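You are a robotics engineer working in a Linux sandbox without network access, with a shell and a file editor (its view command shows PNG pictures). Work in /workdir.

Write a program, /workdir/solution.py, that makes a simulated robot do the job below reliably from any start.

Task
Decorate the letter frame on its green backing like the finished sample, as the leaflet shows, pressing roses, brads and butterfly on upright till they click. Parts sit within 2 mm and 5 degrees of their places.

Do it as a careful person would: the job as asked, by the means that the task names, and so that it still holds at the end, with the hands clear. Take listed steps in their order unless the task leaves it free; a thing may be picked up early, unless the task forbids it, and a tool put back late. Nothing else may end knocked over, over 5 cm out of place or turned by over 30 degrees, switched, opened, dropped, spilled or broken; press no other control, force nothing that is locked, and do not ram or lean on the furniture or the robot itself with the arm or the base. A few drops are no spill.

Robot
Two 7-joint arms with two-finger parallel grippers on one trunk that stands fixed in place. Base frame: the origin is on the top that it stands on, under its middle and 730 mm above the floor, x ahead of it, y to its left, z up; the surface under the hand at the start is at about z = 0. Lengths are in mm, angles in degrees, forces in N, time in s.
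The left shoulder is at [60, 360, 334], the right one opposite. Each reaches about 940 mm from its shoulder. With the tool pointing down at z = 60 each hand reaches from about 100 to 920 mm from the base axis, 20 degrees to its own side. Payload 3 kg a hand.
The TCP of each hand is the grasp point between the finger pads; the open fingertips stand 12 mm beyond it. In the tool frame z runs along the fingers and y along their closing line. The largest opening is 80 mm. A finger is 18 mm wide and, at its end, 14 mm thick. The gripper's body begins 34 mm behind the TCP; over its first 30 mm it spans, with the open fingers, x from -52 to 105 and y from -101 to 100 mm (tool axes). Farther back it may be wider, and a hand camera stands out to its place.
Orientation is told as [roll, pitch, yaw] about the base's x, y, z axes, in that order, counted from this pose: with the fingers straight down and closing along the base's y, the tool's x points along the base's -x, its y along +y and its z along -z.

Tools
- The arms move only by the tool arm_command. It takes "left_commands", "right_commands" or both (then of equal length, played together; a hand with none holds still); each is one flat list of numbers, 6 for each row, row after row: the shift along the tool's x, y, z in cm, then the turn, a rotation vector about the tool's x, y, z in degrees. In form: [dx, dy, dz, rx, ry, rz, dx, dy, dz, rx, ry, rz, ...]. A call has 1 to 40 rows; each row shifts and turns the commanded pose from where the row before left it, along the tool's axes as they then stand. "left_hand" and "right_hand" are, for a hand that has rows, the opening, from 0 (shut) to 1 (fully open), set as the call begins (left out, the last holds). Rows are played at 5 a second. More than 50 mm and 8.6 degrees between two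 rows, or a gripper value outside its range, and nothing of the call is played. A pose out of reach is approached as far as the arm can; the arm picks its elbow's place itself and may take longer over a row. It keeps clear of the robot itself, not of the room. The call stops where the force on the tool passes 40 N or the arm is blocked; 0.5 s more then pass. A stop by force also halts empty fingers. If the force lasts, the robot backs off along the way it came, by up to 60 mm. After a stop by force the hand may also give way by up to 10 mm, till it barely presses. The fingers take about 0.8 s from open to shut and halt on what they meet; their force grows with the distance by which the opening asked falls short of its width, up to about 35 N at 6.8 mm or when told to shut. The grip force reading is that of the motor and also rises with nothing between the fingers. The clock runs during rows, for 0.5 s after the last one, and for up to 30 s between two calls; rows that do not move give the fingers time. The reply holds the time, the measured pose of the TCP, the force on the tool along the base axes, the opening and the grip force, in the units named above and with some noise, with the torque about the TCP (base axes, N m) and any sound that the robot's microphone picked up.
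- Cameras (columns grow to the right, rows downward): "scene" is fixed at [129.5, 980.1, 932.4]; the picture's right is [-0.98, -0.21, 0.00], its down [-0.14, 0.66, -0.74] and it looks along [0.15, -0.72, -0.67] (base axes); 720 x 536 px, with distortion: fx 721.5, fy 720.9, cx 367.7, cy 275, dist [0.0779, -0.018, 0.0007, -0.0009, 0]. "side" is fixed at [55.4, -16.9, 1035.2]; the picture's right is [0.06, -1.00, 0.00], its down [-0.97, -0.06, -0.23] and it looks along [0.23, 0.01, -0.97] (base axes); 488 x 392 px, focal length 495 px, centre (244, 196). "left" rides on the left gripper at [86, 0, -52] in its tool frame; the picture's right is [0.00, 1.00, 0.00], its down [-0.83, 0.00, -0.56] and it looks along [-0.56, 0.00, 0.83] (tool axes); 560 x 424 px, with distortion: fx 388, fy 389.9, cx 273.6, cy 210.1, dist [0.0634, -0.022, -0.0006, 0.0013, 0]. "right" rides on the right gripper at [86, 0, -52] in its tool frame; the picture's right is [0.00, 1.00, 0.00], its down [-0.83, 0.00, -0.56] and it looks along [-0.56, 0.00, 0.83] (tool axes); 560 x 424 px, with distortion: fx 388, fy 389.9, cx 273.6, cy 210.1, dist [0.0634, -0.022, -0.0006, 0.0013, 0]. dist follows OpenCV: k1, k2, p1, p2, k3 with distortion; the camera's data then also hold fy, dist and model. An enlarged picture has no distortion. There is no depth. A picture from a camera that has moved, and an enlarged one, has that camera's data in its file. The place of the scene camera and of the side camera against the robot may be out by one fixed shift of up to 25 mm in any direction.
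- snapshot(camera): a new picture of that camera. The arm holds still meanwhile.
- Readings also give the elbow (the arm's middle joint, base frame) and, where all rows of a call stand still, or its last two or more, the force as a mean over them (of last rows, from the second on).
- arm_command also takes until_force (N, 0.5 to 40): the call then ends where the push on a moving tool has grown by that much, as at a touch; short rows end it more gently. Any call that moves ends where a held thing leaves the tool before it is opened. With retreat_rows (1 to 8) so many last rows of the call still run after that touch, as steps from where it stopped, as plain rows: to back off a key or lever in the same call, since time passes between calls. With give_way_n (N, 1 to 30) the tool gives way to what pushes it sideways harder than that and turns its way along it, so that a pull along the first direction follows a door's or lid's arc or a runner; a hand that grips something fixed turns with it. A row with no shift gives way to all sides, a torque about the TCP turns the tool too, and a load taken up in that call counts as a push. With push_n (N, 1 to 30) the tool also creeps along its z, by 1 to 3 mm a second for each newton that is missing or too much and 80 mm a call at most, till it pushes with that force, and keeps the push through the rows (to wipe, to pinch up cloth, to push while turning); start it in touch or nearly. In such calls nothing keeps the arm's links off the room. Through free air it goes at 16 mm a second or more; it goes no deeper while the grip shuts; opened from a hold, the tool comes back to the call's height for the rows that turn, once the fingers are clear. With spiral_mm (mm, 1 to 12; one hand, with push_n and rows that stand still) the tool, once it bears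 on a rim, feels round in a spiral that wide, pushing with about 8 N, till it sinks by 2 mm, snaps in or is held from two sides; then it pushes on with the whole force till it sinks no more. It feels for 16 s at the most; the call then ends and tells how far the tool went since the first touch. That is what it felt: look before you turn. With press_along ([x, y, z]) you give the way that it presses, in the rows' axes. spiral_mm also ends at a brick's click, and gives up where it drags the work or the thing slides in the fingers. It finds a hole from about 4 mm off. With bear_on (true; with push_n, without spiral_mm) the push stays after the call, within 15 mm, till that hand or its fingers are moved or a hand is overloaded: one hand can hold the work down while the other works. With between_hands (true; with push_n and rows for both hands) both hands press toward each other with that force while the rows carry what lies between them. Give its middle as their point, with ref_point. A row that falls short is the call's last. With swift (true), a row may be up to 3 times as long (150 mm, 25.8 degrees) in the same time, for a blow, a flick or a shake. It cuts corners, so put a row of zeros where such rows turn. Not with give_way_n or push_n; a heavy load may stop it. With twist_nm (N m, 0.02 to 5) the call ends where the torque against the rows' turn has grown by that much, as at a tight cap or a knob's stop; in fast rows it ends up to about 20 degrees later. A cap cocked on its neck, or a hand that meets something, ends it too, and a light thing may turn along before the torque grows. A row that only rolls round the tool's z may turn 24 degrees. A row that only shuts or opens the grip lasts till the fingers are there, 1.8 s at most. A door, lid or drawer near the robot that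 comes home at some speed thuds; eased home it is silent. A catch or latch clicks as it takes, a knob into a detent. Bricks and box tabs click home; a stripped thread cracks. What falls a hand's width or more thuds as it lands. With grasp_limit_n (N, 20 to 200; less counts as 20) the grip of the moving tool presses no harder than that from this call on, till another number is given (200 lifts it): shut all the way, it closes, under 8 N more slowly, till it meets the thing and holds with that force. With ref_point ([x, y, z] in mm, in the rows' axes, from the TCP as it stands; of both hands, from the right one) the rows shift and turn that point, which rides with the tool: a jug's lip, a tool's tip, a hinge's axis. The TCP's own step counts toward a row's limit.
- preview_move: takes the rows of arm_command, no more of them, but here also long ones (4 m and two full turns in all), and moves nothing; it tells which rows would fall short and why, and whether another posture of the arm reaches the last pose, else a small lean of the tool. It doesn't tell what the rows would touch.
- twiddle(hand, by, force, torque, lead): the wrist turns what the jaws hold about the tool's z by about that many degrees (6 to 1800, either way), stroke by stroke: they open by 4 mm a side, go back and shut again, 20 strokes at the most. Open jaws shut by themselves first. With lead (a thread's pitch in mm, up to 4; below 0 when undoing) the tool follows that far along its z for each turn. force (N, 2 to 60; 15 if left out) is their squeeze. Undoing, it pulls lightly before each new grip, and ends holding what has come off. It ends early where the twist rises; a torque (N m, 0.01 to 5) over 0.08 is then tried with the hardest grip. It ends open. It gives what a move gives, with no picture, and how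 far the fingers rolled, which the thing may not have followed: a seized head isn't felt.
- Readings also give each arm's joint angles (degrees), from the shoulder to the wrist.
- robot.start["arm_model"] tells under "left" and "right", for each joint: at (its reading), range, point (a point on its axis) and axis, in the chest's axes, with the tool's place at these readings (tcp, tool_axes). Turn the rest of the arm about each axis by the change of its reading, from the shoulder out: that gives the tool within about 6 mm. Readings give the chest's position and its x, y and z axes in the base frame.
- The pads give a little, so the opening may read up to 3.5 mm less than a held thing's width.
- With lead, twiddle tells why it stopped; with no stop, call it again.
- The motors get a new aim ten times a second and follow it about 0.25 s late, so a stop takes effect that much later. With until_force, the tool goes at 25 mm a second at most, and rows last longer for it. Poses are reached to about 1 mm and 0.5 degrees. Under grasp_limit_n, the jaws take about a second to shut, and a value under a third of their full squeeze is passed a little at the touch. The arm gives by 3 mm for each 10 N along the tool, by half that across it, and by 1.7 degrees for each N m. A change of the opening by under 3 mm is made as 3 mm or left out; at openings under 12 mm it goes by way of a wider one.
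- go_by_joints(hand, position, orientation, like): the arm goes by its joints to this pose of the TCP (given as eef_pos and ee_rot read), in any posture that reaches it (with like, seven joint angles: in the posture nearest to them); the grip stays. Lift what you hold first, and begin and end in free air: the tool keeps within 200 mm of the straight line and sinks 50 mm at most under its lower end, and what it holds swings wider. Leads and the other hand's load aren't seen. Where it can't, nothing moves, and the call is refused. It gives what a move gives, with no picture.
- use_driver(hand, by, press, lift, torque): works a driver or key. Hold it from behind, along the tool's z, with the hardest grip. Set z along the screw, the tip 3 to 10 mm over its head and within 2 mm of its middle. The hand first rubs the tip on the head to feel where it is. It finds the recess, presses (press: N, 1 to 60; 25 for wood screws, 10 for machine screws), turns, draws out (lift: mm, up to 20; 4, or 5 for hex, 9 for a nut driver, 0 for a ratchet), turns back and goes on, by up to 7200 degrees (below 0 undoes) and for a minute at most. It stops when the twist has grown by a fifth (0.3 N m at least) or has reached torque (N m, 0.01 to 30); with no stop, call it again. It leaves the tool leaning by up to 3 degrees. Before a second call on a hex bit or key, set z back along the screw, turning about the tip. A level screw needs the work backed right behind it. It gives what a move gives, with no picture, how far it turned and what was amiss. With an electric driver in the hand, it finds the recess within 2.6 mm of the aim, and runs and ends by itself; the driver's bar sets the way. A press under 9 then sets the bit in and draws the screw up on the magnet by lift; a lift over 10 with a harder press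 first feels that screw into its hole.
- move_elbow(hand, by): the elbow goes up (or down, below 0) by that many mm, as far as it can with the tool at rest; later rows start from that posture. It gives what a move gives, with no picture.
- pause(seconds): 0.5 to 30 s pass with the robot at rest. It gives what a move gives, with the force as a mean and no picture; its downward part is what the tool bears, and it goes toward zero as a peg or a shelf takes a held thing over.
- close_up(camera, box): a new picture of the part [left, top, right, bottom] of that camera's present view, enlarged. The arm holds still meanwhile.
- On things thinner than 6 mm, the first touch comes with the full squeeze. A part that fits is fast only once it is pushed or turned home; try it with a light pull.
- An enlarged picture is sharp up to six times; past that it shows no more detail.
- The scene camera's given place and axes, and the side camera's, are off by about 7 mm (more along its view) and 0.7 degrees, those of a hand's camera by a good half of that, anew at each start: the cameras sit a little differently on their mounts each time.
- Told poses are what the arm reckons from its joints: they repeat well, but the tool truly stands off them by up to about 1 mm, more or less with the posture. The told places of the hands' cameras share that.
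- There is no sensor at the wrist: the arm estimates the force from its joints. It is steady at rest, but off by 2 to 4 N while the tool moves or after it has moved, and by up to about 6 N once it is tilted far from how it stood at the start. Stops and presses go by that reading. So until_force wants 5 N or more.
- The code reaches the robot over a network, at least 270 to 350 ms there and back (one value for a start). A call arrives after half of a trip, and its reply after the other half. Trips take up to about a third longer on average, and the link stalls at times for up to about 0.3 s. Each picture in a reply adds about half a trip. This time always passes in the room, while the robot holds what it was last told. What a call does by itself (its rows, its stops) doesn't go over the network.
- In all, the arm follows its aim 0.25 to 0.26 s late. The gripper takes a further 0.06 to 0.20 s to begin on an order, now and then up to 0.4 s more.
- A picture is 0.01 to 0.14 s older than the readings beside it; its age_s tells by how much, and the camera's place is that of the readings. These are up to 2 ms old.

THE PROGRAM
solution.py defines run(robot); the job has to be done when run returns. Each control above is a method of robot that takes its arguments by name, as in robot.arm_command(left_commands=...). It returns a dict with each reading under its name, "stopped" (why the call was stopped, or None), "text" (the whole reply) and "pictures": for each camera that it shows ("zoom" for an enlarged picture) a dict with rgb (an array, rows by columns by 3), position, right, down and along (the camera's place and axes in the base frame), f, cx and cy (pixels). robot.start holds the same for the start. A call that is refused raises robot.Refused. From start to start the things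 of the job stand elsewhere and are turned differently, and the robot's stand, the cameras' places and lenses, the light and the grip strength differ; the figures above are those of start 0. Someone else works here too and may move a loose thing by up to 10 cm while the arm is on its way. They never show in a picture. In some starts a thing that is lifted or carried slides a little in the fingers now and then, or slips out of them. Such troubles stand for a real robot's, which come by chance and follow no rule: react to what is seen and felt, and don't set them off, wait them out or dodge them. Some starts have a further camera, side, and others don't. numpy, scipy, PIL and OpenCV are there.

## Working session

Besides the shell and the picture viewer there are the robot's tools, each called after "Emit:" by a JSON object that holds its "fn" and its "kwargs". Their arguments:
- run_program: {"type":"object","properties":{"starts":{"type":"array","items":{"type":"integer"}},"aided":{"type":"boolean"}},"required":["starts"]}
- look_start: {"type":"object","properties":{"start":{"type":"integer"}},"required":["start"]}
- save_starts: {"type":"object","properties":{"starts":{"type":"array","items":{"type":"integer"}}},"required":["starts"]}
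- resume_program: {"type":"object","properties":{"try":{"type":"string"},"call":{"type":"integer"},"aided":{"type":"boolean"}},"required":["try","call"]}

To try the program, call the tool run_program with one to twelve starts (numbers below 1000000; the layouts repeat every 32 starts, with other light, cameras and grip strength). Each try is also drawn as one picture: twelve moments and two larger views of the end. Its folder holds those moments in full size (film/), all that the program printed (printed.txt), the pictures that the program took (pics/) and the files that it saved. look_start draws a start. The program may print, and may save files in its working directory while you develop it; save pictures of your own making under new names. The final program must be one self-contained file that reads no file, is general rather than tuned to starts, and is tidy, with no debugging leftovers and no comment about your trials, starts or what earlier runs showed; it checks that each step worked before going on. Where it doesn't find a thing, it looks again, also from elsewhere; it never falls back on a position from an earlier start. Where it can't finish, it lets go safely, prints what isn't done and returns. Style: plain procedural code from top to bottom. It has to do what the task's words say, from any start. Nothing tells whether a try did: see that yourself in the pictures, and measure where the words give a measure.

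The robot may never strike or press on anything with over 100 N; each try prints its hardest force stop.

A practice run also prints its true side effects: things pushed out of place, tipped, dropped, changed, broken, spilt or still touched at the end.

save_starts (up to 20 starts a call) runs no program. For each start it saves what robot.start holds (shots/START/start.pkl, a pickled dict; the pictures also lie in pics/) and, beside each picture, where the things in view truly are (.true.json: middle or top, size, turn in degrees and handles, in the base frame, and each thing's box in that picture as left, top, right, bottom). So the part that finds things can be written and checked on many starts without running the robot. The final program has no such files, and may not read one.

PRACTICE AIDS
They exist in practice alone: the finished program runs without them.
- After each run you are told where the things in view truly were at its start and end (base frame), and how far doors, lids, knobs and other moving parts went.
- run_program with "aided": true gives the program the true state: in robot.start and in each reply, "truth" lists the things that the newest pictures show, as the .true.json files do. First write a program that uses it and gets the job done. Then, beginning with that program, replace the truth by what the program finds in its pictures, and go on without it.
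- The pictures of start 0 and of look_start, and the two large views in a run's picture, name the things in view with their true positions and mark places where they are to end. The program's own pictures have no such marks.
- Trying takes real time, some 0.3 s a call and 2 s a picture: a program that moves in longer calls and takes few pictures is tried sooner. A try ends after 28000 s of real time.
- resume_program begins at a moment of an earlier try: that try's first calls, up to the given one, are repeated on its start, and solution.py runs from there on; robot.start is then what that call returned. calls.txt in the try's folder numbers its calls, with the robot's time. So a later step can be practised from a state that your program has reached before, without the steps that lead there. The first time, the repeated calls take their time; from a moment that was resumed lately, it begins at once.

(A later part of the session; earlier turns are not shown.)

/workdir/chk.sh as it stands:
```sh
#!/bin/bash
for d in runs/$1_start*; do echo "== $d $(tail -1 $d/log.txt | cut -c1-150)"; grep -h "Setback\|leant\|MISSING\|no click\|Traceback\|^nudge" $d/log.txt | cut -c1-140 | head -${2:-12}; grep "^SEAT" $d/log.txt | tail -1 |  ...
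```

Emit:
{"fn": "run_program", "kwargs": {"starts": [271,303,258,279,282,289,288,291,293,294,295,305]}}

```text
start 271: the program ran to its end; ended at 1710 s after 904 calls; force stops 0; side effects: none; picture: runs/039_start271/film.png
truly, at the start (base frame, mm): crackled frame middle [408.0, 134.0, 17.0], turned -2.0 degrees; dotted letter middle [380.0, -358.0, 13.0], turned 78.0 degrees; curled swirl middle [166.0, -283.0, 8.0], turned -170.0 degrees; long swirl middle [389.0, -448.0, 11.0], turned -114.0 degrees; leaf collar middle [182.0, -201.0, 10.0], turned 180.0 degrees; leaf collar middle [288.0, -454.0, 10.0], turned 177.0 degrees; cream frame rose middle [343.0, -578.0, 12.0], turned 71.0 degrees; pink frame rose middle [237.0, -524.0, 16.0], turned -150.0 degrees; teal frame rose middle [155.0, -117.0, 9.0], turned 131.0 degrees; teal frame rose middle [250.0, -368.0, 15.0], turned -15.0 degrees; teal frame rose middle [156.0, -457.0, 9.0], turned 75.0 degrees; bronze butterfly middle [161.0, 149.0, 8.0], turned 60.0 degrees; brass letter brad middle [214.0, -252.0, 12.0], turned 11.0 degrees; steel letter brad middle [285.0, 169.0, 6.0], turned -13.0 degrees; steel letter brad middle [157.0, 71.0, 6.0], turned 71.0 degrees; pearl brad middle [483.0, -166.0, 14.0], turned 62.0 degrees
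truly, at the end (base frame, mm): crackled frame middle [350.0, -206.0, 25.0], turned -90.0 degrees; dotted letter middle [354.0, -206.0, 21.0], turned -90.0 degrees; curled swirl middle [421.0, -143.0, 27.0], turned -90.0 degrees; long swirl middle [290.0, -268.0, 27.0], turned -90.0 degrees; leaf collar middle [323.0, -144.0, 26.0], turned 126.0 degrees; leaf collar middle [389.0, -263.0, 26.0], turned 134.0 degrees; cream frame rose middle [324.0, -146.0, 41.0], turned -90.0 degrees; pink frame rose middle [390.0, -266.0, 40.0], turned -90.0 degrees; teal frame rose middle [272.0, -151.0, 31.0], turned -90.0 degrees; teal frame rose middle [371.0, -144.0, 31.0], turned -90.0 degrees; teal frame rose middle [345.0, -269.0, 31.0], turned -97.0 degrees; bronze butterfly middle [432.0, -206.0, 29.0], turned -90.0 degrees; brass letter brad middle [275.0, -186.0, 28.0], turned -90.0 degrees; steel letter brad middle [275.0, -210.0, 28.0], turned -92.0 degrees; steel letter brad middle [275.0, -234.0, 28.0], turned -89.0 degrees; pearl brad middle [439.0, -252.0, 30.0], turned -54.0 degrees

start 303: the program ran to its end; ended at 1804 s after 926 calls; force stops 0; side effects: none; picture: runs/039_start303/film.png
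truly, at the start (base frame, mm): crackled frame middle [408.0, 134.0, 17.0], turned -2.0 degrees; dotted letter middle [380.0, -358.0, 13.0], turned 78.0 degrees; curled swirl middle [166.0, -283.0, 8.0], turned -170.0 degrees; long swirl middle [389.0, -448.0, 11.0], turned -114.0 degrees; leaf collar middle [182.0, -201.0, 10.0], turned 180.0 degrees; leaf collar middle [288.0, -454.0, 10.0], turned 177.0 degrees; cream frame rose middle [343.0, -578.0, 12.0], turned 71.0 degrees; pink frame rose middle [237.0, -524.0, 16.0], turned -150.0 degrees; teal frame rose middle [155.0, -117.0, 9.0], turned 131.0 degrees; teal frame rose middle [250.0, -368.0, 15.0], turned -15.0 degrees; teal frame rose middle [156.0, -457.0, 9.0], turned 75.0 degrees; bronze butterfly middle [161.0, 149.0, 8.0], turned 60.0 degrees; brass letter brad middle [214.0, -252.0, 12.0], turned 11.0 degrees; steel letter brad middle [285.0, 169.0, 6.0], turned -13.0 degrees; steel letter brad middle [157.0, 71.0, 6.0], turned 71.0 degrees; pearl brad middle [483.0, -166.0, 14.0], turned 62.0 degrees
truly, at the end (base frame, mm): crackled frame middle [351.0, -206.0, 25.0], turned -90.0 degrees; dotted letter middle [354.0, -206.0, 21.0], turned -90.0 degrees; curled swirl middle [421.0, -143.0, 27.0], turned -90.0 degrees; long swirl middle [291.0, -268.0, 27.0], turned -90.0 degrees; leaf collar middle [388.0, -267.0, 26.0], turned -162.0 degrees; leaf collar middle [324.0, -144.0, 26.0], turned 127.0 degrees; cream frame rose middle [325.0, -146.0, 41.0], turned -90.0 degrees; pink frame rose middle [391.0, -266.0, 40.0], turned -90.0 degrees; teal frame rose middle [273.0, -151.0, 31.0], turned -90.0 degrees; teal frame rose middle [372.0, -144.0, 31.0], turned -90.0 degrees; teal frame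 rose middle [346.0, -269.0, 31.0], turned -90.0 degrees; bronze butterfly middle [433.0, -206.0, 29.0], turned -90.0 degrees; brass letter brad middle [276.0, -186.0, 28.0], turned -90.0 degrees; steel letter brad middle [276.0, -234.0, 28.0], turned -89.0 degrees; steel letter brad middle [276.0, -210.0, 28.0], turned -92.0 degrees; pearl brad middle [440.0, -253.0, 30.0], turned -56.0 degrees

start 258: the program ran to its end; ended at 1384 s after 792 calls; force stops 0; side effects: none; picture: runs/039_start258/film.png
truly, at the start (base frame, mm): crackled frame middle [395.0, 152.0, 17.0], turned -7.0 degrees; dotted letter middle [418.0, -270.0, 13.0], turned -98.0 degrees; curled swirl middle [462.0, -351.0, 11.0], turned -114.0 degrees; long swirl middle [431.0, -459.0, 10.0], turned -101.0 degrees; leaf collar middle [162.0, -85.0, 5.0], turned -39.0 degrees; leaf collar middle [265.0, -351.0, 10.0], turned -77.0 degrees; cream frame rose middle [275.0, -271.0, 16.0], turned 117.0 degrees; pink frame rose middle [360.0, -420.0, 16.0], turned 118.0 degrees; teal frame rose middle [208.0, -452.0, 15.0], turned 5.0 degrees; teal frame rose middle [322.0, -475.0, 9.0], turned -89.0 degrees; teal frame rose middle [155.0, -286.0, 10.0], turned -37.0 degrees; bronze butterfly middle [218.0, 268.0, 7.0], turned -82.0 degrees; brass letter brad middle [159.0, 198.0, 6.0], turned 39.0 degrees; steel letter brad middle [234.0, 98.0, 12.0], turned 130.0 degrees; steel letter brad middle [177.0, 77.0, 12.0], turned -117.0 degrees; pearl brad middle [257.0, 298.0, 7.0], turned -108.0 degrees
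truly, at the end (base frame, mm): crackled frame middle [351.0, -105.0, 25.0], turned -90.0 degrees; dotted letter middle [354.0, -105.0, 21.0], turned -90.0 degrees; curled swirl middle [421.0, -42.0, 27.0], turned -90.0 degrees; long swirl middle [290.0, -167.0, 27.0], turned -90.0 degrees; leaf collar middle [325.0, -47.0, 26.0], turned -92.0 degrees; leaf collar middle [393.0, -165.0, 26.0], turned -18.0 degrees; cream frame rose middle [325.0, -45.0, 41.0], turned -91.0 degrees; pink frame rose middle [391.0, -165.0, 40.0], turned -90.0 degrees; teal frame rose middle [372.0, -43.0, 31.0], turned -90.0 degrees; teal frame rose middle [346.0, -168.0, 31.0], turned -90.0 degrees; teal frame rose middle [273.0, -50.0, 31.0], turned -90.0 degrees; bronze butterfly middle [433.0, -105.0, 29.0], turned -89.0 degrees; brass letter brad middle [276.0, -85.0, 28.0], turned -90.0 degrees; steel letter brad middle [276.0, -133.0, 28.0], turned -91.0 degrees; steel letter brad middle [276.0, -109.0, 28.0], turned -89.0 degrees; pearl brad middle [440.0, -152.0, 30.0], turned 131.0 degrees

start 279: the program ran to its end; ended at 1251 s after 715 calls; force stops 0; side effects: none; picture: runs/039_start279/film.png
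truly, at the start (base frame, mm): crackled frame middle [362.0, 282.0, 17.0], turned -148.0 degrees; dotted letter middle [433.0, -214.0, 13.0], turned 113.0 degrees; curled swirl middle [436.0, -299.0, 11.0], turned -78.0 degrees; long swirl middle [465.0, -415.0, 9.0], turned -9.0 degrees; leaf collar middle [232.0, -265.0, 10.0], turned 102.0 degrees; leaf collar middle [356.0, -330.0, 10.0], turned 106.0 degrees; cream frame rose middle [156.0, -250.0, 12.0], turned 111.0 degrees; pink frame rose middle [269.0, -414.0, 16.0], turned 21.0 degrees; teal frame rose middle [189.0, -392.0, 15.0], turned -128.0 degrees; teal frame rose middle [193.0, -154.0, 15.0], turned 167.0 degrees; teal frame rose middle [248.0, -325.0, 15.0], turned -95.0 degrees; bronze butterfly middle [193.0, 288.0, 13.0], turned -63.0 degrees; brass letter brad middle [156.0, 23.0, 6.0], turned 115.0 degrees; steel letter brad middle [197.0, 97.0, 12.0], turned 77.0 degrees; steel letter brad middle [336.0, 72.0, 12.0], turned 107.0 degrees; pearl brad middle [283.0, -170.0, 14.0], turned -52.0 degrees
truly, at the end (base frame, mm): crackled frame middle [351.0, -56.0, 25.0], turned -90.0 degrees; dotted letter middle [354.0, -56.0, 21.0], turned -90.0 degrees; curled swirl middle [421.0, 7.0, 27.0], turned -90.0 degrees; long swirl middle [291.0, -119.0, 27.0], turned -90.0 degrees; leaf collar middle [327.0, 6.0, 26.0], turned 54.0 degrees; leaf collar middle [389.0, -116.0, 26.0], turned -162.0 degrees; cream frame rose middle [325.0, 4.0, 41.0], turned -90.0 degrees; pink frame rose middle [391.0, -116.0, 40.0], turned -90.0 degrees; teal frame rose middle [346.0, -119.0, 31.0], turned -90.0 degrees; teal frame rose middle [372.0, 6.0, 31.0], turned -90.0 degrees; teal frame rose middle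 [273.0, -1.0, 31.0], turned -90.0 degrees; bronze butterfly middle [433.0, -56.0, 29.0], turned -90.0 degrees; brass letter brad middle [276.0, -36.0, 28.0], turned -90.0 degrees; steel letter brad middle [276.0, -60.0, 28.0], turned -91.0 degrees; steel letter brad middle [276.0, -84.0, 28.0], turned -91.0 degrees; pearl brad middle [429.0, -126.0, 30.0], turned 76.0 degrees

start 282: the program ran to its end; ended at 1364 s after 759 calls; force stops 0; side effects: none; picture: runs/039_start282/film.png
truly, at the start (base frame, mm): crackled frame middle [360.0, 448.0, 17.0], turned -86.0 degrees; dotted letter middle [418.0, -70.0, 13.0], turned -98.0 degrees; curled swirl middle [293.0, -85.0, 11.0], turned -66.0 degrees; long swirl middle [466.0, -225.0, 11.0], turned -27.0 degrees; leaf collar middle [185.0, -280.0, 5.0], turned -5.0 degrees; leaf collar middle [159.0, -117.0, 5.0], turned 20.0 degrees; cream frame rose middle [265.0, -179.0, 16.0], turned -10.0 degrees; pink frame rose middle [202.0, -29.0, 16.0], turned -172.0 degrees; teal frame rose middle [215.0, -191.0, 15.0], turned 116.0 degrees; teal frame rose middle [378.0, -286.0, 9.0], turned -88.0 degrees; teal frame rose middle [159.0, 45.0, 9.0], turned 87.0 degrees; bronze butterfly middle [180.0, 414.0, 13.0], turned -15.0 degrees; brass letter brad middle [237.0, 309.0, 12.0], turned -7.0 degrees; steel letter brad middle [203.0, 346.0, 12.0], turned -51.0 degrees; steel letter brad middle [413.0, 278.0, 12.0], turned -42.0 degrees; pearl brad middle [249.0, 222.0, 14.0], turned 37.0 degrees
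truly, at the end (base frame, mm): crackled frame middle [351.0, 95.0, 25.0], turned -90.0 degrees; dotted letter middle [354.0, 95.0, 21.0], turned -90.0 degrees; curled swirl middle [421.0, 157.0, 27.0], turned -90.0 degrees; long swirl middle [291.0, 33.0, 27.0], turned -90.0 degrees; leaf collar middle [392.0, 37.0, 26.0], turned 54.0 degrees; leaf collar middle [324.0, 157.0, 26.0], turned 127.0 degrees; cream frame rose middle [325.0, 155.0, 41.0], turned -90.0 degrees; pink frame rose middle [391.0, 35.0, 40.0], turned -90.0 degrees; teal frame rose middle [346.0, 32.0, 31.0], turned -90.0 degrees; teal frame rose middle [372.0, 157.0, 31.0], turned -90.0 degrees; teal frame rose middle [273.0, 150.0, 31.0], turned -90.0 degrees; bronze butterfly middle [433.0, 95.0, 29.0], turned -90.0 degrees; brass letter brad middle [276.0, 115.0, 28.0], turned -90.0 degrees; steel letter brad middle [276.0, 67.0, 28.0], turned -91.0 degrees; steel letter brad middle [276.0, 91.0, 28.0], turned -90.0 degrees; pearl brad middle [429.0, 25.0, 30.0], turned 2.0 degrees

start 289: the program ran to its end; ended at 1540 s after 825 calls; force stops 0; side effects: none; picture: runs/039_start289/film.png
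truly, at the start (base frame, mm): crackled frame middle [370.0, 50.0, 17.0], turned -90.0 degrees; dotted letter middle [391.0, -369.0, 13.0], turned 93.0 degrees; curled swirl middle [160.0, -425.0, 8.0], turned -161.0 degrees; long swirl middle [427.0, -559.0, 8.0], turned -149.0 degrees; leaf collar middle [250.0, -413.0, 10.0], turned -67.0 degrees; leaf collar middle [276.0, -548.0, 10.0], turned 127.0 degrees; cream frame rose middle [166.0, -571.0, 11.0], turned -80.0 degrees; pink frame rose middle [461.0, -483.0, 16.0], turned 5.0 degrees; teal frame rose middle [179.0, -348.0, 15.0], turned -180.0 degrees; teal frame rose middle [350.0, -510.0, 15.0], turned 80.0 degrees; teal frame rose middle [160.0, -256.0, 11.0], turned -83.0 degrees; bronze butterfly middle [182.0, 135.0, 13.0], turned 159.0 degrees; brass letter brad middle [438.0, -85.0, 12.0], turned 88.0 degrees; steel letter brad middle [120.0, -147.0, 6.0], turned 120.0 degrees; steel letter brad middle [246.0, -74.0, 12.0], turned -97.0 degrees; pearl brad middle [217.0, 63.0, 14.0], turned -115.0 degrees
truly, at the end (base frame, mm): crackled frame middle [351.0, -206.0, 25.0], turned -90.0 degrees; dotted letter middle [354.0, -205.0, 21.0], turned -90.0 degrees; curled swirl middle [421.0, -143.0, 27.0], turned -90.0 degrees; long swirl middle [290.0, -268.0, 27.0], turned -90.0 degrees; leaf collar middle [393.0, -266.0, 26.0], turned -18.0 degrees; leaf collar middle [322.0, -146.0, 26.0], turned -162.0 degrees; cream frame rose middle [325.0, -145.0, 41.0], turned -90.0 degrees; pink frame rose middle [391.0, -266.0, 40.0], turned -91.0 degrees; teal frame rose middle [346.0, -269.0, 31.0], turned -90.0 degrees; teal frame rose middle [372.0, -144.0, 31.0], turned -90.0 degrees; teal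 frame rose middle [273.0, -150.0, 31.0], turned -90.0 degrees; bronze butterfly middle [433.0, -206.0, 29.0], turned -90.0 degrees; brass letter brad middle [276.0, -185.0, 28.0], turned -91.0 degrees; steel letter brad middle [276.0, -209.0, 28.0], turned -90.0 degrees; steel letter brad middle [276.0, -233.0, 28.0], turned -90.0 degrees; pearl brad middle [440.0, -253.0, 30.0], turned -154.0 degrees

start 288: the program ran to its end; ended at 1261 s after 661 calls; force stops 0; side effects: none; picture: runs/039_start288/film.png
truly, at the start (base frame, mm): crackled frame middle [427.0, 317.0, 17.0], turned -84.0 degrees; dotted letter middle [441.0, -171.0, 13.0], turned -102.0 degrees; curled swirl middle [195.0, -358.0, 8.0], turned 145.0 degrees; long swirl middle [442.0, -316.0, 11.0], turned 174.0 degrees; leaf collar middle [339.0, -172.0, 10.0], turned 120.0 degrees; leaf collar middle [365.0, -267.0, 10.0], turned -165.0 degrees; cream frame rose middle [343.0, -358.0, 16.0], turned 39.0 degrees; pink frame rose middle [275.0, -325.0, 16.0], turned -90.0 degrees; teal frame rose middle [213.0, -116.0, 15.0], turned 83.0 degrees; teal frame rose middle [268.0, -154.0, 15.0], turned -15.0 degrees; teal frame rose middle [157.0, -256.0, 9.0], turned 135.0 degrees; bronze butterfly middle [333.0, 165.0, 13.0], turned 80.0 degrees; brass letter brad middle [292.0, 273.0, 12.0], turned 157.0 degrees; steel letter brad middle [258.0, 118.0, 12.0], turned 174.0 degrees; steel letter brad middle [160.0, 29.0, 6.0], turned -63.0 degrees; pearl brad middle [231.0, 176.0, 14.0], turned -19.0 degrees
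truly, at the end (base frame, mm): crackled frame middle [351.0, -5.0, 25.0], turned -90.0 degrees; dotted letter middle [354.0, -4.0, 21.0], turned -90.0 degrees; curled swirl middle [421.0, 58.0, 27.0], turned -90.0 degrees; long swirl middle [290.0, -67.0, 27.0], turned -90.0 degrees; leaf collar middle [323.0, 58.0, 26.0], turned 126.0 degrees; leaf collar middle [391.0, -67.0, 26.0], turned -90.0 degrees; cream frame rose middle [325.0, 55.0, 41.0], turned -90.0 degrees; pink frame rose middle [391.0, -65.0, 40.0], turned -90.0 degrees; teal frame rose middle [273.0, 51.0, 31.0], turned -90.0 degrees; teal frame rose middle [372.0, 57.0, 31.0], turned -90.0 degrees; teal frame rose middle [346.0, -68.0, 31.0], turned -90.0 degrees; bronze butterfly middle [432.0, -5.0, 29.0], turned -90.0 degrees; brass letter brad middle [276.0, 16.0, 28.0], turned -92.0 degrees; steel letter brad middle [276.0, -32.0, 28.0], turned -89.0 degrees; steel letter brad middle [276.0, -8.0, 28.0], turned -90.0 degrees; pearl brad middle [429.0, -75.0, 30.0], turned -138.0 degrees

start 291: the program ran to its end; ended at 1584 s after 894 calls; force stops 0; side effects: none; picture: runs/039_start291/film.png
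truly, at the start (base frame, mm): crackled frame middle [397.0, 343.0, 17.0], turned 64.0 degrees; dotted letter middle [418.0, -170.0, 13.0], turned -98.0 degrees; curled swirl middle [289.0, -168.0, 11.0], turned -9.0 degrees; long swirl middle [468.0, -373.0, 9.0], turned 17.0 degrees; leaf collar middle [289.0, 125.0, 10.0], turned 0.0 degrees; leaf collar middle [311.0, -257.0, 10.0], turned -65.0 degrees; cream frame rose middle [179.0, -274.0, 16.0], turned -149.0 degrees; pink frame rose middle [221.0, -337.0, 16.0], turned -5.0 degrees; teal frame rose middle [183.0, -146.0, 15.0], turned -11.0 degrees; teal frame rose middle [238.0, -237.0, 15.0], turned -155.0 degrees; teal frame rose middle [313.0, -378.0, 9.0], turned -91.0 degrees; bronze butterfly middle [177.0, 64.0, 13.0], turned 138.0 degrees; brass letter brad middle [364.0, 199.0, 12.0], turned 19.0 degrees; steel letter brad middle [209.0, -90.0, 12.0], turned 112.0 degrees; steel letter brad middle [448.0, 142.0, 12.0], turned 40.0 degrees; pearl brad middle [128.0, -38.0, 7.0], turned -119.0 degrees
truly, at the end (base frame, mm): crackled frame middle [351.0, -6.0, 25.0], turned -90.0 degrees; dotted letter middle [354.0, -5.0, 21.0], turned -90.0 degrees; curled swirl middle [421.0, 56.0, 27.0], turned -90.0 degrees; long swirl middle [290.0, -68.0, 27.0], turned -90.0 degrees; leaf collar middle [391.0, -68.0, 26.0], turned -90.0 degrees; leaf collar middle [327.0, 56.0, 26.0], turned 54.0 degrees; cream frame rose middle [325.0, 54.0, 41.0], turned -90.0 degrees; pink frame rose middle [391.0, -66.0, 40.0], turned -90.0 degrees; teal frame rose middle [273.0, 49.0, 31.0], turned -90.0 degrees; teal frame rose middle [346.0, -69.0, 31.0], turned -90.0 degrees; teal frame rose middle [372.0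, 56.0, 31.0], turned -86.0 degrees; bronze butterfly middle [433.0, -6.0, 29.0], turned -90.0 degrees; brass letter brad middle [276.0, 14.0, 28.0], turned -91.0 degrees; steel letter brad middle [276.0, -34.0, 28.0], turned -93.0 degrees; steel letter brad middle [276.0, -10.0, 28.0], turned -89.0 degrees; pearl brad middle [440.0, -53.0, 30.0], turned -147.0 degrees

start 293: the program ran to its end; ended at 1260 s after 716 calls; force stops 0; side effects: none; picture: runs/039_start293/film.png
truly, at the start (base frame, mm): crackled frame middle [401.0, 289.0, 17.0], turned -176.0 degrees; dotted letter middle [435.0, -177.0, 13.0], turned 7.0 degrees; curled swirl middle [302.0, -249.0, 11.0], turned 48.0 degrees; long swirl middle [469.0, -328.0, 11.0], turned -36.0 degrees; leaf collar middle [349.0, -162.0, 10.0], turned -175.0 degrees; leaf collar middle [200.0, -87.0, 10.0], turned 178.0 degrees; cream frame rose middle [276.0, -137.0, 16.0], turned 63.0 degrees; pink frame rose middle [292.0, -354.0, 16.0], turned -76.0 degrees; teal frame rose middle [220.0, -155.0, 15.0], turned -90.0 degrees; teal frame rose middle [240.0, -319.0, 15.0], turned 94.0 degrees; teal frame rose middle [396.0, -381.0, 11.0], turned -24.0 degrees; bronze butterfly middle [213.0, 346.0, 13.0], turned -97.0 degrees; brass letter brad middle [179.0, -165.0, 12.0], turned -1.0 degrees; steel letter brad middle [164.0, -26.0, 10.0], turned -41.0 degrees; steel letter brad middle [343.0, 131.0, 12.0], turned -88.0 degrees; pearl brad middle [171.0, 19.0, 14.0], turned 63.0 degrees
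truly, at the end (base frame, mm): crackled frame middle [351.0, -5.0, 25.0], turned -90.0 degrees; dotted letter middle [354.0, -5.0, 21.0], turned -90.0 degrees; curled swirl middle [421.0, 57.0, 27.0], turned -90.0 degrees; long swirl middle [290.0, -67.0, 27.0], turned -89.0 degrees; leaf collar middle [389.0, -66.0, 26.0], turned -161.0 degrees; leaf collar middle [324.0, 57.0, 26.0], turned 126.0 degrees; cream frame rose middle [325.0, 55.0, 41.0], turned -88.0 degrees; pink frame rose middle [391.0, -65.0, 40.0], turned -90.0 degrees; teal frame rose middle [346.0, -68.0, 31.0], turned -90.0 degrees; teal frame rose middle [372.0, 57.0, 31.0], turned -90.0 degrees; teal frame rose middle [273.0, 50.0, 31.0], turned -90.0 degrees; bronze butterfly middle [433.0, -6.0, 29.0], turned -91.0 degrees; brass letter brad middle [276.0, 15.0, 28.0], turned -91.0 degrees; steel letter brad middle [276.0, -33.0, 28.0], turned -91.0 degrees; steel letter brad middle [276.0, -9.0, 28.0], turned -90.0 degrees; pearl brad middle [440.0, -53.0, 30.0], turned 84.0 degrees

start 294: the program ran to its end; ended at 1194 s after 710 calls; force stops 0; side effects: none; picture: runs/039_start294/film.png
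truly, at the start (base frame, mm): crackled frame middle [395.0, 239.0, 17.0], turned 173.0 degrees; dotted letter middle [418.0, -270.0, 13.0], turned -98.0 degrees; curled swirl middle [391.0, -344.0, 11.0], turned 81.0 degrees; long swirl middle [428.0, -421.0, 11.0], turned -100.0 degrees; leaf collar middle [287.0, -263.0, 10.0], turned -60.0 degrees; leaf collar middle [225.0, -388.0, 10.0], turned -161.0 degrees; cream frame rose middle [354.0, -449.0, 16.0], turned -144.0 degrees; pink frame rose middle [284.0, -461.0, 16.0], turned -55.0 degrees; teal frame rose middle [218.0, -479.0, 9.0], turned -89.0 degrees; teal frame rose middle [159.0, -232.0, 11.0], turned 59.0 degrees; teal frame rose middle [222.0, -305.0, 15.0], turned -179.0 degrees; bronze butterfly middle [182.0, 253.0, 13.0], turned 172.0 degrees; brass letter brad middle [156.0, 95.0, 6.0], turned -171.0 degrees; steel letter brad middle [174.0, 35.0, 12.0], turned -7.0 degrees; steel letter brad middle [176.0, 132.0, 12.0], turned -143.0 degrees; pearl brad middle [186.0, -128.0, 14.0], turned 78.0 degrees
truly, at the end (base frame, mm): crackled frame middle [351.0, -105.0, 25.0], turned -90.0 degrees; dotted letter middle [353.0, -105.0, 21.0], turned -90.0 degrees; curled swirl middle [421.0, -43.0, 27.0], turned -90.0 degrees; long swirl middle [290.0, -168.0, 27.0], turned -90.0 degrees; leaf collar middle [325.0, -48.0, 26.0], turned -90.0 degrees; leaf collar middle [388.0, -166.0, 26.0], turned -161.0 degrees; cream frame rose middle [325.0, -45.0, 41.0], turned -90.0 degrees; pink frame rose middle [391.0, -165.0, 40.0], turned -90.0 degrees; teal frame rose middle [346.0, -168.0, 31.0], turned -90.0 degrees; teal frame rose middle [273.0, -50.0, 31.0], turned -90.0 degrees; teal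 frame rose middle [372.0, -43.0, 31.0], turned -90.0 degrees; bronze butterfly middle [433.0, -105.0, 29.0], turned -90.0 degrees; brass letter brad middle [276.0, -85.0, 28.0], turned -89.0 degrees; steel letter brad middle [276.0, -133.0, 28.0], turned -90.0 degrees; steel letter brad middle [276.0, -109.0, 28.0], turned -91.0 degrees; pearl brad middle [429.0, -175.0, 30.0], turned -40.0 degrees

start 295: the program ran to its end; ended at 1573 s after 915 calls; force stops 0; side effects: none; picture: runs/039_start295/film.png
truly, at the start (base frame, mm): crackled frame middle [365.0, 452.0, 17.0], turned -33.0 degrees; dotted letter middle [418.0, -70.0, 13.0], turned -98.0 degrees; curled swirl middle [436.0, -149.0, 11.0], turned -78.0 degrees; long swirl middle [395.0, -244.0, 11.0], turned 165.0 degrees; leaf collar middle [293.0, -80.0, 10.0], turned -25.0 degrees; leaf collar middle [312.0, -200.0, 10.0], turned 47.0 degrees; cream frame rose middle [213.0, -169.0, 16.0], turned 106.0 degrees; pink frame rose middle [159.0, -273.0, 10.0], turned 112.0 degrees; teal frame rose middle [179.0, 82.0, 15.0], turned 69.0 degrees; teal frame rose middle [183.0, 23.0, 15.0], turned -46.0 degrees; teal frame rose middle [156.0, -98.0, 10.0], turned -26.0 degrees; bronze butterfly middle [180.0, 448.0, 13.0], turned -179.0 degrees; brass letter brad middle [185.0, -23.0, 12.0], turned -32.0 degrees; steel letter brad middle [204.0, 293.0, 12.0], turned -53.0 degrees; steel letter brad middle [214.0, 189.0, 12.0], turned 52.0 degrees; pearl brad middle [512.0, 76.0, 8.0], turned -160.0 degrees
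truly, at the end (base frame, mm): crackled frame middle [351.0, 94.0, 25.0], turned -90.0 degrees; dotted letter middle [354.0, 94.0, 21.0], turned -90.0 degrees; curled swirl middle [422.0, 156.0, 27.0], turned -90.0 degrees; long swirl middle [290.0, 32.0, 27.0], turned -90.0 degrees; leaf collar middle [325.0, 152.0, 26.0], turned -90.0 degrees; leaf collar middle [390.0, 36.0, 26.0], turned 127.0 degrees; cream frame rose middle [325.0, 155.0, 41.0], turned -90.0 degrees; pink frame rose middle [391.0, 34.0, 40.0], turned -90.0 degrees; teal frame rose middle [346.0, 31.0, 31.0], turned -90.0 degrees; teal frame rose middle [372.0, 156.0, 31.0], turned -90.0 degrees; teal frame rose middle [273.0, 150.0, 31.0], turned -90.0 degrees; bronze butterfly middle [433.0, 94.0, 29.0], turned -91.0 degrees; brass letter brad middle [276.0, 115.0, 28.0], turned -91.0 degrees; steel letter brad middle [276.0, 67.0, 28.0], turned -91.0 degrees; steel letter brad middle [276.0, 91.0, 28.0], turned -92.0 degrees; pearl brad middle [429.0, 24.0, 30.0], turned 23.0 degrees

start 305: the program ran to its end; ended at 1170 s after 699 calls; force stops 0; side effects: none; picture: runs/039_start305/film.png
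truly, at the start (base frame, mm): crackled frame middle [355.0, 269.0, 17.0], turned 168.0 degrees; dotted letter middle [418.0, -220.0, 13.0], turned -98.0 degrees; curled swirl middle [436.0, -299.0, 11.0], turned -78.0 degrees; long swirl middle [422.0, -387.0, 11.0], turned 80.0 degrees; leaf collar middle [292.0, -269.0, 10.0], turned 9.0 degrees; leaf collar middle [158.0, -134.0, 5.0], turned -159.0 degrees; cream frame rose middle [308.0, -178.0, 16.0], turned -99.0 degrees; pink frame rose middle [209.0, -398.0, 16.0], turned -64.0 degrees; teal frame rose middle [178.0, -306.0, 15.0], turned 151.0 degrees; teal frame rose middle [221.0, -186.0, 15.0], turned 149.0 degrees; teal frame rose middle [349.0, -335.0, 15.0], turned 71.0 degrees; bronze butterfly middle [185.0, 24.0, 13.0], turned 138.0 degrees; brass letter brad middle [200.0, 235.0, 12.0], turned 148.0 degrees; steel letter brad middle [207.0, 314.0, 8.0], turned 152.0 degrees; steel letter brad middle [159.0, 202.0, 6.0], turned 166.0 degrees; pearl brad middle [360.0, 70.0, 14.0], turned -86.0 degrees
truly, at the end (base frame, mm): crackled frame middle [350.0, -56.0, 25.0], turned -90.0 degrees; dotted letter middle [354.0, -56.0, 21.0], turned -90.0 degrees; curled swirl middle [420.0, 7.0, 27.0], turned -89.0 degrees; long swirl middle [290.0, -118.0, 27.0], turned -90.0 degrees; leaf collar middle [392.0, -114.0, 26.0], turned 55.0 degrees; leaf collar middle [322.0, 4.0, 26.0], turned -162.0 degrees; cream frame rose middle [324.0, 4.0, 41.0], turned -90.0 degrees; pink frame rose middle [390.0, -116.0, 40.0], turned -90.0 degrees; teal frame rose middle [345.0, -119.0, 31.0], turned -90.0 degrees; teal frame rose middle [272.0, -1.0, 31.0], turned -90.0 degrees; teal frame rose middle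 [371.0, 6.0, 31.0], turned -90.0 degrees; bronze butterfly middle [432.0, -56.0, 29.0], turned -90.0 degrees; brass letter brad middle [275.0, -36.0, 28.0], turned -91.0 degrees; steel letter brad middle [275.0, -84.0, 28.0], turned -91.0 degrees; steel letter brad middle [275.0, -60.0, 28.0], turned -89.0 degrees; pearl brad middle [439.0, -103.0, 30.0], turned -93.0 degrees
```

```bash
cd /workdir && ./chk.sh 039 10
```

```text
== runs/039_start258 All parts are in place.
Setback: the pearl is not where it was seen
Setback: the steel brad does not sit on its pegs
nudge teal rose [162.2,-286.9,5.8] yaw -36.9 tilt 63.0 left [152.4,-259.5,16.9] [140.6,-216.1,16.9] o 80 yaw 15 lean 49 cost 26.5
nudge teal rose [163.1,-286.4,8.1] yaw -41.7 tilt 64.2 left [151.2,-260.0,16.9] [139.5,-216.5,16.9] o 80 yaw 15 lean 49 cost 23.3
nudge teal rose [158.2,-247.9,5.6] yaw 35.2 tilt 63.1 left [146.5,-218.5,15.6] [134.7,-175.1,15.6] o 80 yaw 15 lean 45 cost 3.9
nudge teal rose [158.3,-247.5,7.0] yaw 37.4 tilt 64.9 left [146.5,-218.1,16.7] [134.7,-174.7,16.7] o 80 yaw 15 lean 45 cost 2.7
 t 1369.8
== runs/039_start271 Not done: the teal rose at [63.0, -5.0] seems to sit turned
nudge curled swirl [170.6,-282.7,4.8] yaw -169.2 tilt 23.5 left [168.3,-273.5,21.6] [156.7,-230.1,21.6] o 80 yaw 15 lean 45 cost 30.5
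nudge curled swirl [171.0,-282.7,5.1] yaw -169.6 tilt 23.7 left [168.7,-273.6,21.6] [157.1,-230.1,21.6] o 80 yaw 15 lean 45 cost 28.8
Setback: the fingers did not close on the curled swirl as they should
Setback: the teal rose has slipped out of the fingers
Setback: the teal rose has slipped out of the fingers
 t 1690.4
== runs/039_start279 All parts are in place.
 t 1237.2
== runs/039_start282 All parts are in place.
Setback: the fingers did not get down to the long swirl
Setback: the fingers did not get down to the long swirl
Setback: there is no way to grip the pearl
Setback: there is no way to grip the pearl
nudge pearl [163.7,304.5,0.4] yaw 16.3 tilt 19.1 right [157.9,275.0,22.7] [146.4,231.5,22.7] o 80 yaw -15 lean 54 cost 40.5
nudge pearl [164.3,303.6,1.5] yaw 14.0 tilt 32.8 right [157.1,275.1,22.7] [145.7,231.6,22.7] o 80 yaw -15 lean 54 cost 41.8
 t 1344.1
== runs/039_start288 All parts are in place.
Setback: the curled swirl has slipped out of the fingers
 t 1243.5
== runs/039_start289 All parts are in place.
Setback: the collar has missed its peg
Setback: the collar has slipped out of the fingers
nudge teal rose [166.7,-257.9,5.4] yaw -83.8 tilt 64.0 left [154.3,-229.9,18.9] [142.8,-186.4,18.9] o 80 yaw 15 lean 45 cost 8.8
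nudge teal rose [166.9,-257.6,5.8] yaw -83.9 tilt 64.7 left [154.5,-229.7,18.9] [142.9,-186.2,18.9] o 80 yaw 15 lean 45 cost 8.6
Setback: the fingers did not close on the teal rose as they should
 t 1519.4
== runs/039_start291 All parts are in place.
Setback: the collar has missed its peg
Setback: the collar has missed its peg
Setback: the collar has slipped out of the fingers
Setback: the collar has missed its peg
Setback: the brass brad has slipped out of the fingers
Setback: the pink rose has slipped out of the fingers
 t 1574.8
== runs/039_start293 All parts are in place.
Setback: the frame has slipped out of the fingers
Setback: the fingers did not get down to the long swirl
Setback: the butterfly has slipped out of the fingers
Setback: the collar has missed its peg
Setback: the steel brad is not where it was seen
 t 1250.3
== runs/039_start294 All parts are in place.
 t 1185.3
== runs/039_start295 All parts are in place.
Setback: the frame does not sit on its pegs
Setback: the frame does not sit on its pegs
Setback: the fingers did not close on the collar as they should
Setback: the collar is not where it was seen
Setback: the collar has slipped out of the fingers
Setback: the fingers did not get down to the pearl
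 t 1554.4
== runs/039_start303 All parts are in place.
nudge curled swirl [169.6,-282.4,3.7] yaw -168.8 tilt 23.8 left [167.3,-273.2,21.6] [155.7,-229.7,21.6] o 80 yaw 15 lean 45 cost 33.6
nudge curled swirl [170.1,-282.3,4.0] yaw -169.6 tilt 24.1 left [167.7,-273.2,21.6] [156.1,-229.7,21.6] o 80 yaw 15 lean 45 cost 32.5
Setback: the collar has slipped out of the fingers
Setback: the collar has missed its peg
 t 1783.2
== runs/039_start305 All parts are in place.
Setback: the collar has missed its peg
Setback: the collar has slipped out of the fingers
 t 1157.1
```

```bash
cd /workdir && grep -n "^SEAT" runs/039_start271/log.txt | cut -c1-170; cat ctx.sh lg.sh
```

```text
89:SEAT frame [0.0,0.0,0.0] t 176.0 real 446 cpu 63 call 96 OK [0.0,0.0,0.0] yaw 0.0 tilt 0.0 [0.0,0.0,0.0] s0.81 
215:SEAT curled swirl [-65.0,70.0,8.0] t 498.9 real 1024 cpu 218 call 197 OK [0.0,0.0,0.0] yaw 0.3 tilt 0.0 [0.0,0.0,0.3] s0.89 
270:SEAT long swirl [65.0,-60.0,8.0] t 571.8 real 1130 cpu 222 call 241 OK [0.0,0.0,0.0] yaw 0.0 tilt 0.0 [0.0,0.0,0.0] s0.85 
310:SEAT letter [0.0,0.0,0.0] t 628.5 real 1201 cpu 224 call 274 OK [0.0,0.0,0.0] yaw 0.1 tilt 0.0 [0.0,0.0,0.1] s0.83 
375:SEAT butterfly [0.0,81.0,8.0] t 719.7 real 1367 cpu 231 call 329 OK [0.0,0.0,0.0] yaw -0.3 tilt 0.0 [0.0,0.0,0.3] s0.77 
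436:SEAT collar [60.0,40.0,8.0] t 805.1 real 1500 cpu 241 call 379 OK [0.0,0.0,0.0] yaw -0.2 tilt 0.0 [0.0,0.0,0.2] s0.84 
493:SEAT collar [-60.0,-26.0,8.0] t 887.1 real 1630 cpu 248 call 426 OK [0.0,0.0,0.0] yaw 0.2 tilt 0.0 [0.0,0.0,0.2] s0.82 
526:SEAT pearl [70.0,78.0,8.0] t 928.9 real 1747 cpu 250 call 453 OK [0.0,0.0,0.0] yaw 0.1 tilt 0.0 [0.0,0.0,0.1] s0.83 
559:SEAT pearl [47.0,89.0,8.0] t 968.0 real 1834 cpu 251 call 479 OK [0.0,0.0,0.0] yaw -0.2 tilt 0.0 [0.0,0.0,0.2] s0.87 
600:SEAT brass brad [-20.0,-75.0,8.0] t 1022.9 real 1951 cpu 254 call 514 OK [0.0,0.0,0.0] yaw -0.5 tilt 0.0 [0.0,0.0,0.5] s0.90 
663:SEAT steel brad [4.0,-75.0,8.0] t 1107.1 real 2126 cpu 260 call 566 OK [0.0,0.0,0.0] yaw -1.9 tilt 0.0 [0.0,0.0,1.9] s0.87 
727:SEAT steel brad [28.0,-75.0,8.0] t 1196.5 real 2307 cpu 268 call 619 OK [0.0,0.0,0.0] yaw 0.5 tilt 0.0 [0.0,0.0,0.5] s0.77 
784:SEAT teal rose [-62.0,21.0,8.0] t 1275.0 real 2437 cpu 274 call 665 OK [0.0,0.0,0.0] yaw 0.2 tilt 0.0 [0.0,0.0,0.2] s0.83 
886:SEAT teal rose [63.0,-5.0,8.0] t 1433.4 real 2658 cpu 294 call 748 OK [0.0,0.0,0.0] yaw -6.9 tilt 0.0 [0.0,0.0,6.9] s0.82 seems to sit turned
936:SEAT teal rose [-55.0,-78.0,8.0] t 1499.9 real 2745 cpu 299 call 788 OK [0.0,0.0,0.0] yaw -0.5 tilt 0.0 [0.0,0.0,0.5] s0.79 
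990:SEAT pink rose [60.0,40.0,16.0] t 1587.3 real 2895 cpu 316 call 831 OK [0.0,0.0,0.0] yaw 0.1 tilt 0.0 [0.0,0.0,0.1] s0.79 
1062:SEAT cream rose [-60.0,-26.0,16.0] t 1690.4 real 3029 cpu 327 call 893 OK [0.0,0.0,0.0] yaw 0.0 tilt 0.0 [0.0,0.0,0.0] s0.72 
#!/bin/bash
# ctx.sh run line before after
sed -n "$(($2-$3)),$(($2+${4:-0}))p" /workdir/runs/*$1/log.txt | grep -v '^ident.*None' | sed 's/hardest press[^:]*: [0-9]* N//;s/stops so far: [0-9]*\(, the hardest at [0-9]* N\)\?//;s/; the commanded pose is now the measured one//;s/\.0\([],]\)/\1/g;s/(the readings are from after the stop)//;s/head pan, tilt: \[[^]]*\]//;s/{.*}//;s/stopped in row [0-9]* ([a-z ]*): the force on the tool changed.*/TOUCH/;s/  */ /g' | cut -c1-${W:-170}; echo --
#!/bin/bash
# lg.sh run 'from-pattern' nlines [skip]
awk -v pat="$2" '$0~pat{f=1} f' /workdir/runs/*$1/log.txt | grep -v '^ident.*None' | sed 's/hardest press[^:]*: [0-9]* N//;s/stops so far: [0-9]*\(, the hardest at [0-9]* N\)\?//;s/; the commanded pose is now the measured one//;s/\.0\([],]\)/\1/g;s/(the readings are from after the stop)//;s/  */ /g' | tail -n +$((${4:-0}+1)) | head -$3 | cut -c1-${W:-230}
```

```bash
cd /workdir && ./ctx.sh 039_start271 886 42 0; echo; ./ctx.sh 039_start271 436 28 0
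```

```text
hold 210 teal rose shift [-0.23,-0.02,0.25] turn [0.1,0.7,-0] s0.90 at [-14.9,0.2,16.7] axis [0.784,-0.022,-0.621]
lay [354.9,-358.2,28.6] yaw -30 lean 52 tilt 1
 [714] t1372.7 go_ r [253.6,-465.5,123] [3.8,76.5,-44.6] F[-1.4,3.3,-2.1] o22.7/23.1 [4,29,-39,138,20,99,-12] 
 [715] t1374.8 go_ r [411.1,-390.7,133.9] [0,51.5,-30.3] F[0.9,2.4,-1.4] o22.7/23.5 [-11,17,-2,130,14,83,9] 
 [716] t1375.8 arm r [410.7,-390.9,133.9] [0,51.6,-30.3] F[1.2,2.4,-1.4] o22.7/23.6 
 [717] t1377.4 arm r [354.1,-357.8,73.8] [0,51.5,-30.3] F[-0.6,0.7,0.8] o22.7/24.0 
 [718] t1380.6 arm r [353.8,-358,28.2] [0,51.6,-30.3] F[-1.3,1.5,0] o22.7/23.7 
 [719] t1382.2 arm r [353.9,-358.2,28.4] [0,51.5,-30] F[-1.1,2,-0.2] o28.6/0.0 
 [720] t1384.2 arm r [372.9,-370,73.7] [0,51.5,-30] F[1.3,1.9,0.3] o28.6/0.1 
 [721] t1385.8 arm r [410.3,-391.4,133.1] [0,51.5,-30] F[-0.2,3.6,-2.3] o28.6/0.1 
plan teal rose left [351.4,-356.5,24] yaw -150 lean 1 w 23.6 cost 2.4 direct
 [722] t1389.0 go_ r [339.3,-359.3,608.1] [-0.1,-0.2,-0.1] F[0.9,1.5,0.9] o28.6/0.0 [-1,-42,0,115,0,107,-0] 
 [723] t1391.3 go_ l [391,279.9,536.3] [8,14.3,-19.9] F[0.5,2,1.9] o24.7/0.0 [7,-28,9,115,-5,107,-8] 
 [724] t1394.2 go_ l [516.2,-46.9,417.3] [0.5,10.6,-88.4] F[-0.4,0.1,1.6] o24.7/0.0 [33,14,13,86,-11,87,-41] 
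 [725] t1397.2 go_ l [338.4,-365.4,154.9] [-0.5,1.1,-150.3] F[1.1,-0.1,1.1] o24.7/0.1 [60,57,17,58,-16,68,-75] 
 [726] t1398.1 arm l [338.6,-365.4,154.6] [-0.5,1.1,-150.3] F[1.3,0.1,1.1] o24.7/0.0 
ident 211 1 [352,-356,6] teal rose [351.4,-356.3,6.3] yaw 120.5 tilt 1.3 m98 s0.94 o0.05
plan teal rose left [351.7,-356.1,24.3] yaw -149 lean -1 w 23.6 cost -6.6 direct
 [728] t1401.6 arm l [352.3,-355.7,70.2] [0.1,-1.4,-149.4] F[-0.6,0.4,0.6] o32.8/0.0 
measure [211, 212] teal rose [351.5,-356.4,6.2] yaw 120.6 tilt 1.2 s0.90 moved [0.07,-0.09,-0.13] [-0,-0.1,0.1]
settle teal rose [351.6,-356.2,6.1] yaw 120.5 tilt 0.0
plan teal rose left [351.6,-356.2,24.1] yaw -149 lean 0 w 23.6 cost -12.6 direct
 [730] t1405.6 arm l [351.8,-356.2,23.9] [0,-0.1,-149.4] F[-1.3,0.6,3.4] o32.8/0.0 
 [731] t1408.4 arm l [351.8,-356.2,24.1] [0,-0.1,-149.4] F[-1.3,0.7,3.4] o22.7/23.2 
hold 213 teal rose shift [0.02,0.11,0.33] turn [-0,-0.2,-0.1] s0.81 at [-0.2,0.1,17.9] axis [0.002,-0,-1]
 [733] t1411.3 arm l [338.3,-363.7,144.9] [0,-0.1,-149.4] F[0.5,-0.7,2.2] o22.7/23.6 
 [734] t1414.0 go_ l [355.4,-321,159.8] [-0.6,-0.2,-74.2] F[1.7,-0.4,1.3] o22.7/23.8 [51,48,21,75,-17,60,1] 
 [735] t1416.8 go_ l [361.2,-269.1,170.4] [-0.2,0,0] F[1.7,-0.1,3.1] o22.3/22.4 [44,39,25,90,-19,55,75] 
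 [736] t1417.8 arm l [361.2,-269.1,170.1] [-0.1,0,0] F[1.7,-0.2,3.1] o22.3/22.7 
base [214] frame [351.95,-206.19,13.98] -89.82 moved [0.55,0.1,-0.09] s0.91
 [738] t1419.9 arm l [346.6,-269.8,85.3] [0,0.1,0.1] F[0.3,-0.6,2.8] o22.3/22.3 
base [214, 215] frame [352.04,-206.21,14.01] -89.82 moved [0.09,-0.01,0.03] s0.90
hold 216 teal rose shift [0.66,-0.05,-0.11] turn [0,-1.8,11.7] s0.72 at [0.2,0,17.8] axis [0.033,0.004,-0.999]
goal [348,-269.1,40.2]
 [741] t1424.5 arm l [347.6,-269.6,41.3] [0.1,1.8,11.9] F[0.6,2.3,7.3] o22.9/24.1 
 [742] t1426.2 arm l [347.6,-269,40.3] [0.1,1.7,11.9] F[-1.4,5.4,11.4] o22.9/23.8 heard: snap 
 [743] t1427.3 arm l [347.6,-269,40.3] [0,1.7,11.9] F[-0.5,3.4,7.6] o22.9/24.1 
 [744] t1429.3 arm l [347.6,-268.9,40.3] [0,1.7,11.9] F[0.5,0.4,2.4] o28.8/0.0 
 [745] t1431.6 arm l [348.1,-268.8,90] [0,1.7,11.9] F[1.3,-1.9,0.4] o28.8/0.2 
 [747] t1433.4 arm l [364,-265.4,144.9] [0,1.7,11.9] F[2.3,0.5,1.8] o28.8/0.0 
measure [217, 218] teal rose [347.4,-269,22.3] yaw -96.8 tilt 0.6 s0.82 moved [0.49,0.14,0.19] [0.2,-0.4,-6.9]
inspect teal rose [347.3,-269,22.3] yaw -96.7 tilt 0.5 s0.82 [0.2,0.4,6.9] clicked
SEAT teal rose [63,-5,8] t 1433.4 real 2658 cpu 294 call 748 OK [0,0,0] yaw -6.9 tilt 0.0 [0,0,6.9] s0.82 seems to sit turned
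--

 [356] t774.1 arm l [364.2,-373.1,151.4] [-0.8,-2,-29.7] F[0.1,-0.2,1.9] o79.6/0.0 
ident 107 1 [351,-371,6] collar [351.4,-370.6,6.5] yaw 59.0 tilt 0.7 m166 s0.95 o0.01
plan collar left [352.6,-368.3,20.4] yaw -30 lean -1 w 48.9 cost -6.3 direct
 [358] t776.6 arm l [351.8,-367.9,65.7] [-0.2,-0.8,-29.7] F[-1.2,0.1,1.5] o57.8/0.1 
measure [107, 108] collar [351.8,-370.7,5.4] yaw 59.1 tilt 1.1 s0.89 moved [0.41,-0.15,-1.03] [0,-0.6,0.1]
settle collar [351.4,-370.5,5.9] yaw 59.2 tilt 0.0
plan collar left [352.7,-368.4,19.9] yaw -29 lean 0 w 48.9 cost -12.0 direct
 [360] t780.7 arm l [352.6,-368.8,20.3] [0.1,-0.1,-29.6] F[-0.5,1.9,0.9] o57.8/0.2 
 [361] t783.1 arm l [352.5,-368.7,20.2] [0.1,-0.1,-29.6] F[-0.5,1.9,1.1] o47.9/0.6 
 [362] t784.1 arm l [352.5,-368.7,20.2] [0.1,-0.1,-29.6] F[-0.5,1.9,1.1] o47.9/1.0 
hold 109 collar shift [0.02,-0.05,-0.04] turn [0,-0.5,-0] s0.84 at [0,-2.6,13.8] axis [0.006,0.002,-1]
 [364] t787.0 arm l [365.1,-375.9,145.4] [0,-0.1,-29.6] F[0.3,-0.1,0.9] o47.9/0.5 
hold 110 collar shift [0.01,-0,0.03] turn [-0,-0.1,-0] s0.81 at [0,-2.6,13.8] axis [0.009,0.001,-1]
 [366] t789.5 go_ l [405.6,-272.8,166.7] [-0.1,0.5,-34.7] F[-1.7,-0.3,1.3] o47.9/0.5 [48,42,18,82,-14,58,34] 
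 [367] t790.5 arm l [405.6,-273.2,166.5] [0,0.5,-34.7] F[-2,-0.4,1.3] o47.9/0.8 
base [111] frame [351.71,-206.3,14.02] -89.72 moved [0.39,-0.39,-0.02] s0.92
 [369] t792.7 arm l [393.5,-264.1,81.7] [0,0.5,-34.7] F[-0.5,1.2,2.3] o47.9/0.7 
base [111, 112] frame [351.68,-206.2,14.03] -89.78 moved [-0.03,0.1,0.01] s0.92
hold 113 collar shift [0,-0.01,-0.01] turn [-0,-0.1,-0] s0.79 at [0,-2.6,13.8] axis [0.01,0.001,-1]
goal [393.5,-264,36.3]
 [372] t796.9 arm l [393.5,-263.7,45.9] [0,0.5,-34.7] F[-1,1.4,3.9] o47.9/0.9 
hold 114 collar shift [-0.01,0.05,-0] turn [-0.1,0.1,-0] s0.80 at [0,-2.5,13.8] axis [0.008,-0,-1]
 [374] t799.4 arm l [393.6,-264.1,35.2] [0,0.5,-34.7] F[-0.5,-0.7,2.9] o47.9/0.5 
 [375] t801.0 arm l [393.6,-264,35.2] [0,0.5,-34.7] F[-0.5,-0.6,2.5] o53.8/0.0 
 [376] t803.0 arm l [393.5,-264.2,85] [0,0.5,-34.7] F[-0.1,-1.6,0.1] o53.8/0.0 
 [378] t805.1 arm l [406.1,-272.6,145.4] [0,0.5,-34.7] F[0.1,0.6,1.7] o53.8/0.1 
measure [115, 116] collar [392.2,-266.4,21.9] yaw 54.0 tilt 0.6 s0.84 moved [0.13,-0.35,0.92] [-0.5,-0.4,-0.2]
inspect collar [392.2,-266.4,21.9] yaw 54.1 tilt 0.6 s0.84 [0.4,0.4,0.2] 
SEAT collar [60,40,8] t 805.1 real 1500 cpu 241 call 379 OK [0,0,0] yaw -0.2 tilt 0.0 [0,0,0.2] s0.84 
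--
```

```bash
cd /workdir && cat grips.py; cat coll.py
```

```text
import re,glob,sys,numpy as np
want=sys.argv[1]
rows=[]
for f in sorted(glob.glob('runs/0[12]*/log.txt')):
    L=open(f).read().split('\n'); yaw=None
    for i,l in enumerate(L):
        m=re.match(r'(measure \[.*?\]|settle) ([a-z ]+) \[.*?\] yaw (\S+) tilt (\S+)',l)
        if m: kind,yaw,tilt=m[2],float(m[3]),float(m[4])
        if 'grasp_limit_n' in l and yaw is not None and want in kind and tilt<5:
            m=re.search(r'\] \[(\S+),(\S+),(\S+)\] F\S+ o([\d.]+)/([\d.]+)',l)
            if not m: continue
            lean=float(m[2]); g=float(m[3]); ops=[]; res=''
            for k in L[i:i+40]:
                if re.search(r"_hand'",k) and 'grasp' not in k: break
                mm=re.search(r' o([\d.]+)/([\d.]+)',k)
                if mm and float(mm[2])>1: ops.append(mm[1])
            for k in L[i:i+45]:
                if k.startswith('inspect'): res=k[k.rindex('['):]; break
                if k.startswith('plan'): break
            rows.append(((g-yaw)%180,f[5:17],kind,round(lean),m[5],' '.join(o for j,o in enumerate(ops) if j==0 or o!=ops[j-1]),res))
for r in sorted(rows,key=lambda r:r[0]%float(sys.argv[2])): print(f'{r[0]:6.1f} {r[0]%float(sys.argv[2]):5.1f}',*r[1:])
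import sys,re,glob
kind=sys.argv[1]
for d in sys.argv[2:]:
  for f in sorted(glob.glob(f'runs/{d}*/log.txt')):
    L=open(f).read().split('\n')
    for i,l in enumerate(L):
        if l.startswith('inspect '+kind):
            j=i
            while j>0 and not L[j].startswith(('goal','inspect')) or j==i: j-=1
            if not L[j].startswith('goal'): continue
            holds=[x for x in L[max(j-22,0):j] if x.startswith('hold')]
            base=[x for x in L[j-6:j] if x.startswith('base')][-1]
            ms=[x for x in L[max(j-30,0):j] if x.startswith(('settle','measure'))][-1:]
            m=re.search(r'arm (\w) (\S+) (\S+) F(\S+) o(\S+)',L[j+1])
            g=eval(L[j].split()[1]); p=eval(m[2])
            print(f[5:-8],m[1],'yaw',eval(m[3])[2],'err',[round(a-b,1) for a,b in zip(p,g)],m[5],'| holds',' '.join(re.search(r'(\d+) .*shift (\S+)',h).expand(r'\1\2') for h in holds[-2:]),re.search(r'at \S+',holds[-1])[0],'| z',ms and re.search(r',([-\d.]+)\]',ms[0])[1],'|',' '.join(base.split()[-5:-3]),'|',' '.join(l.split()[-3:] if 'clicked' in l else l.split()[-2:]))
```

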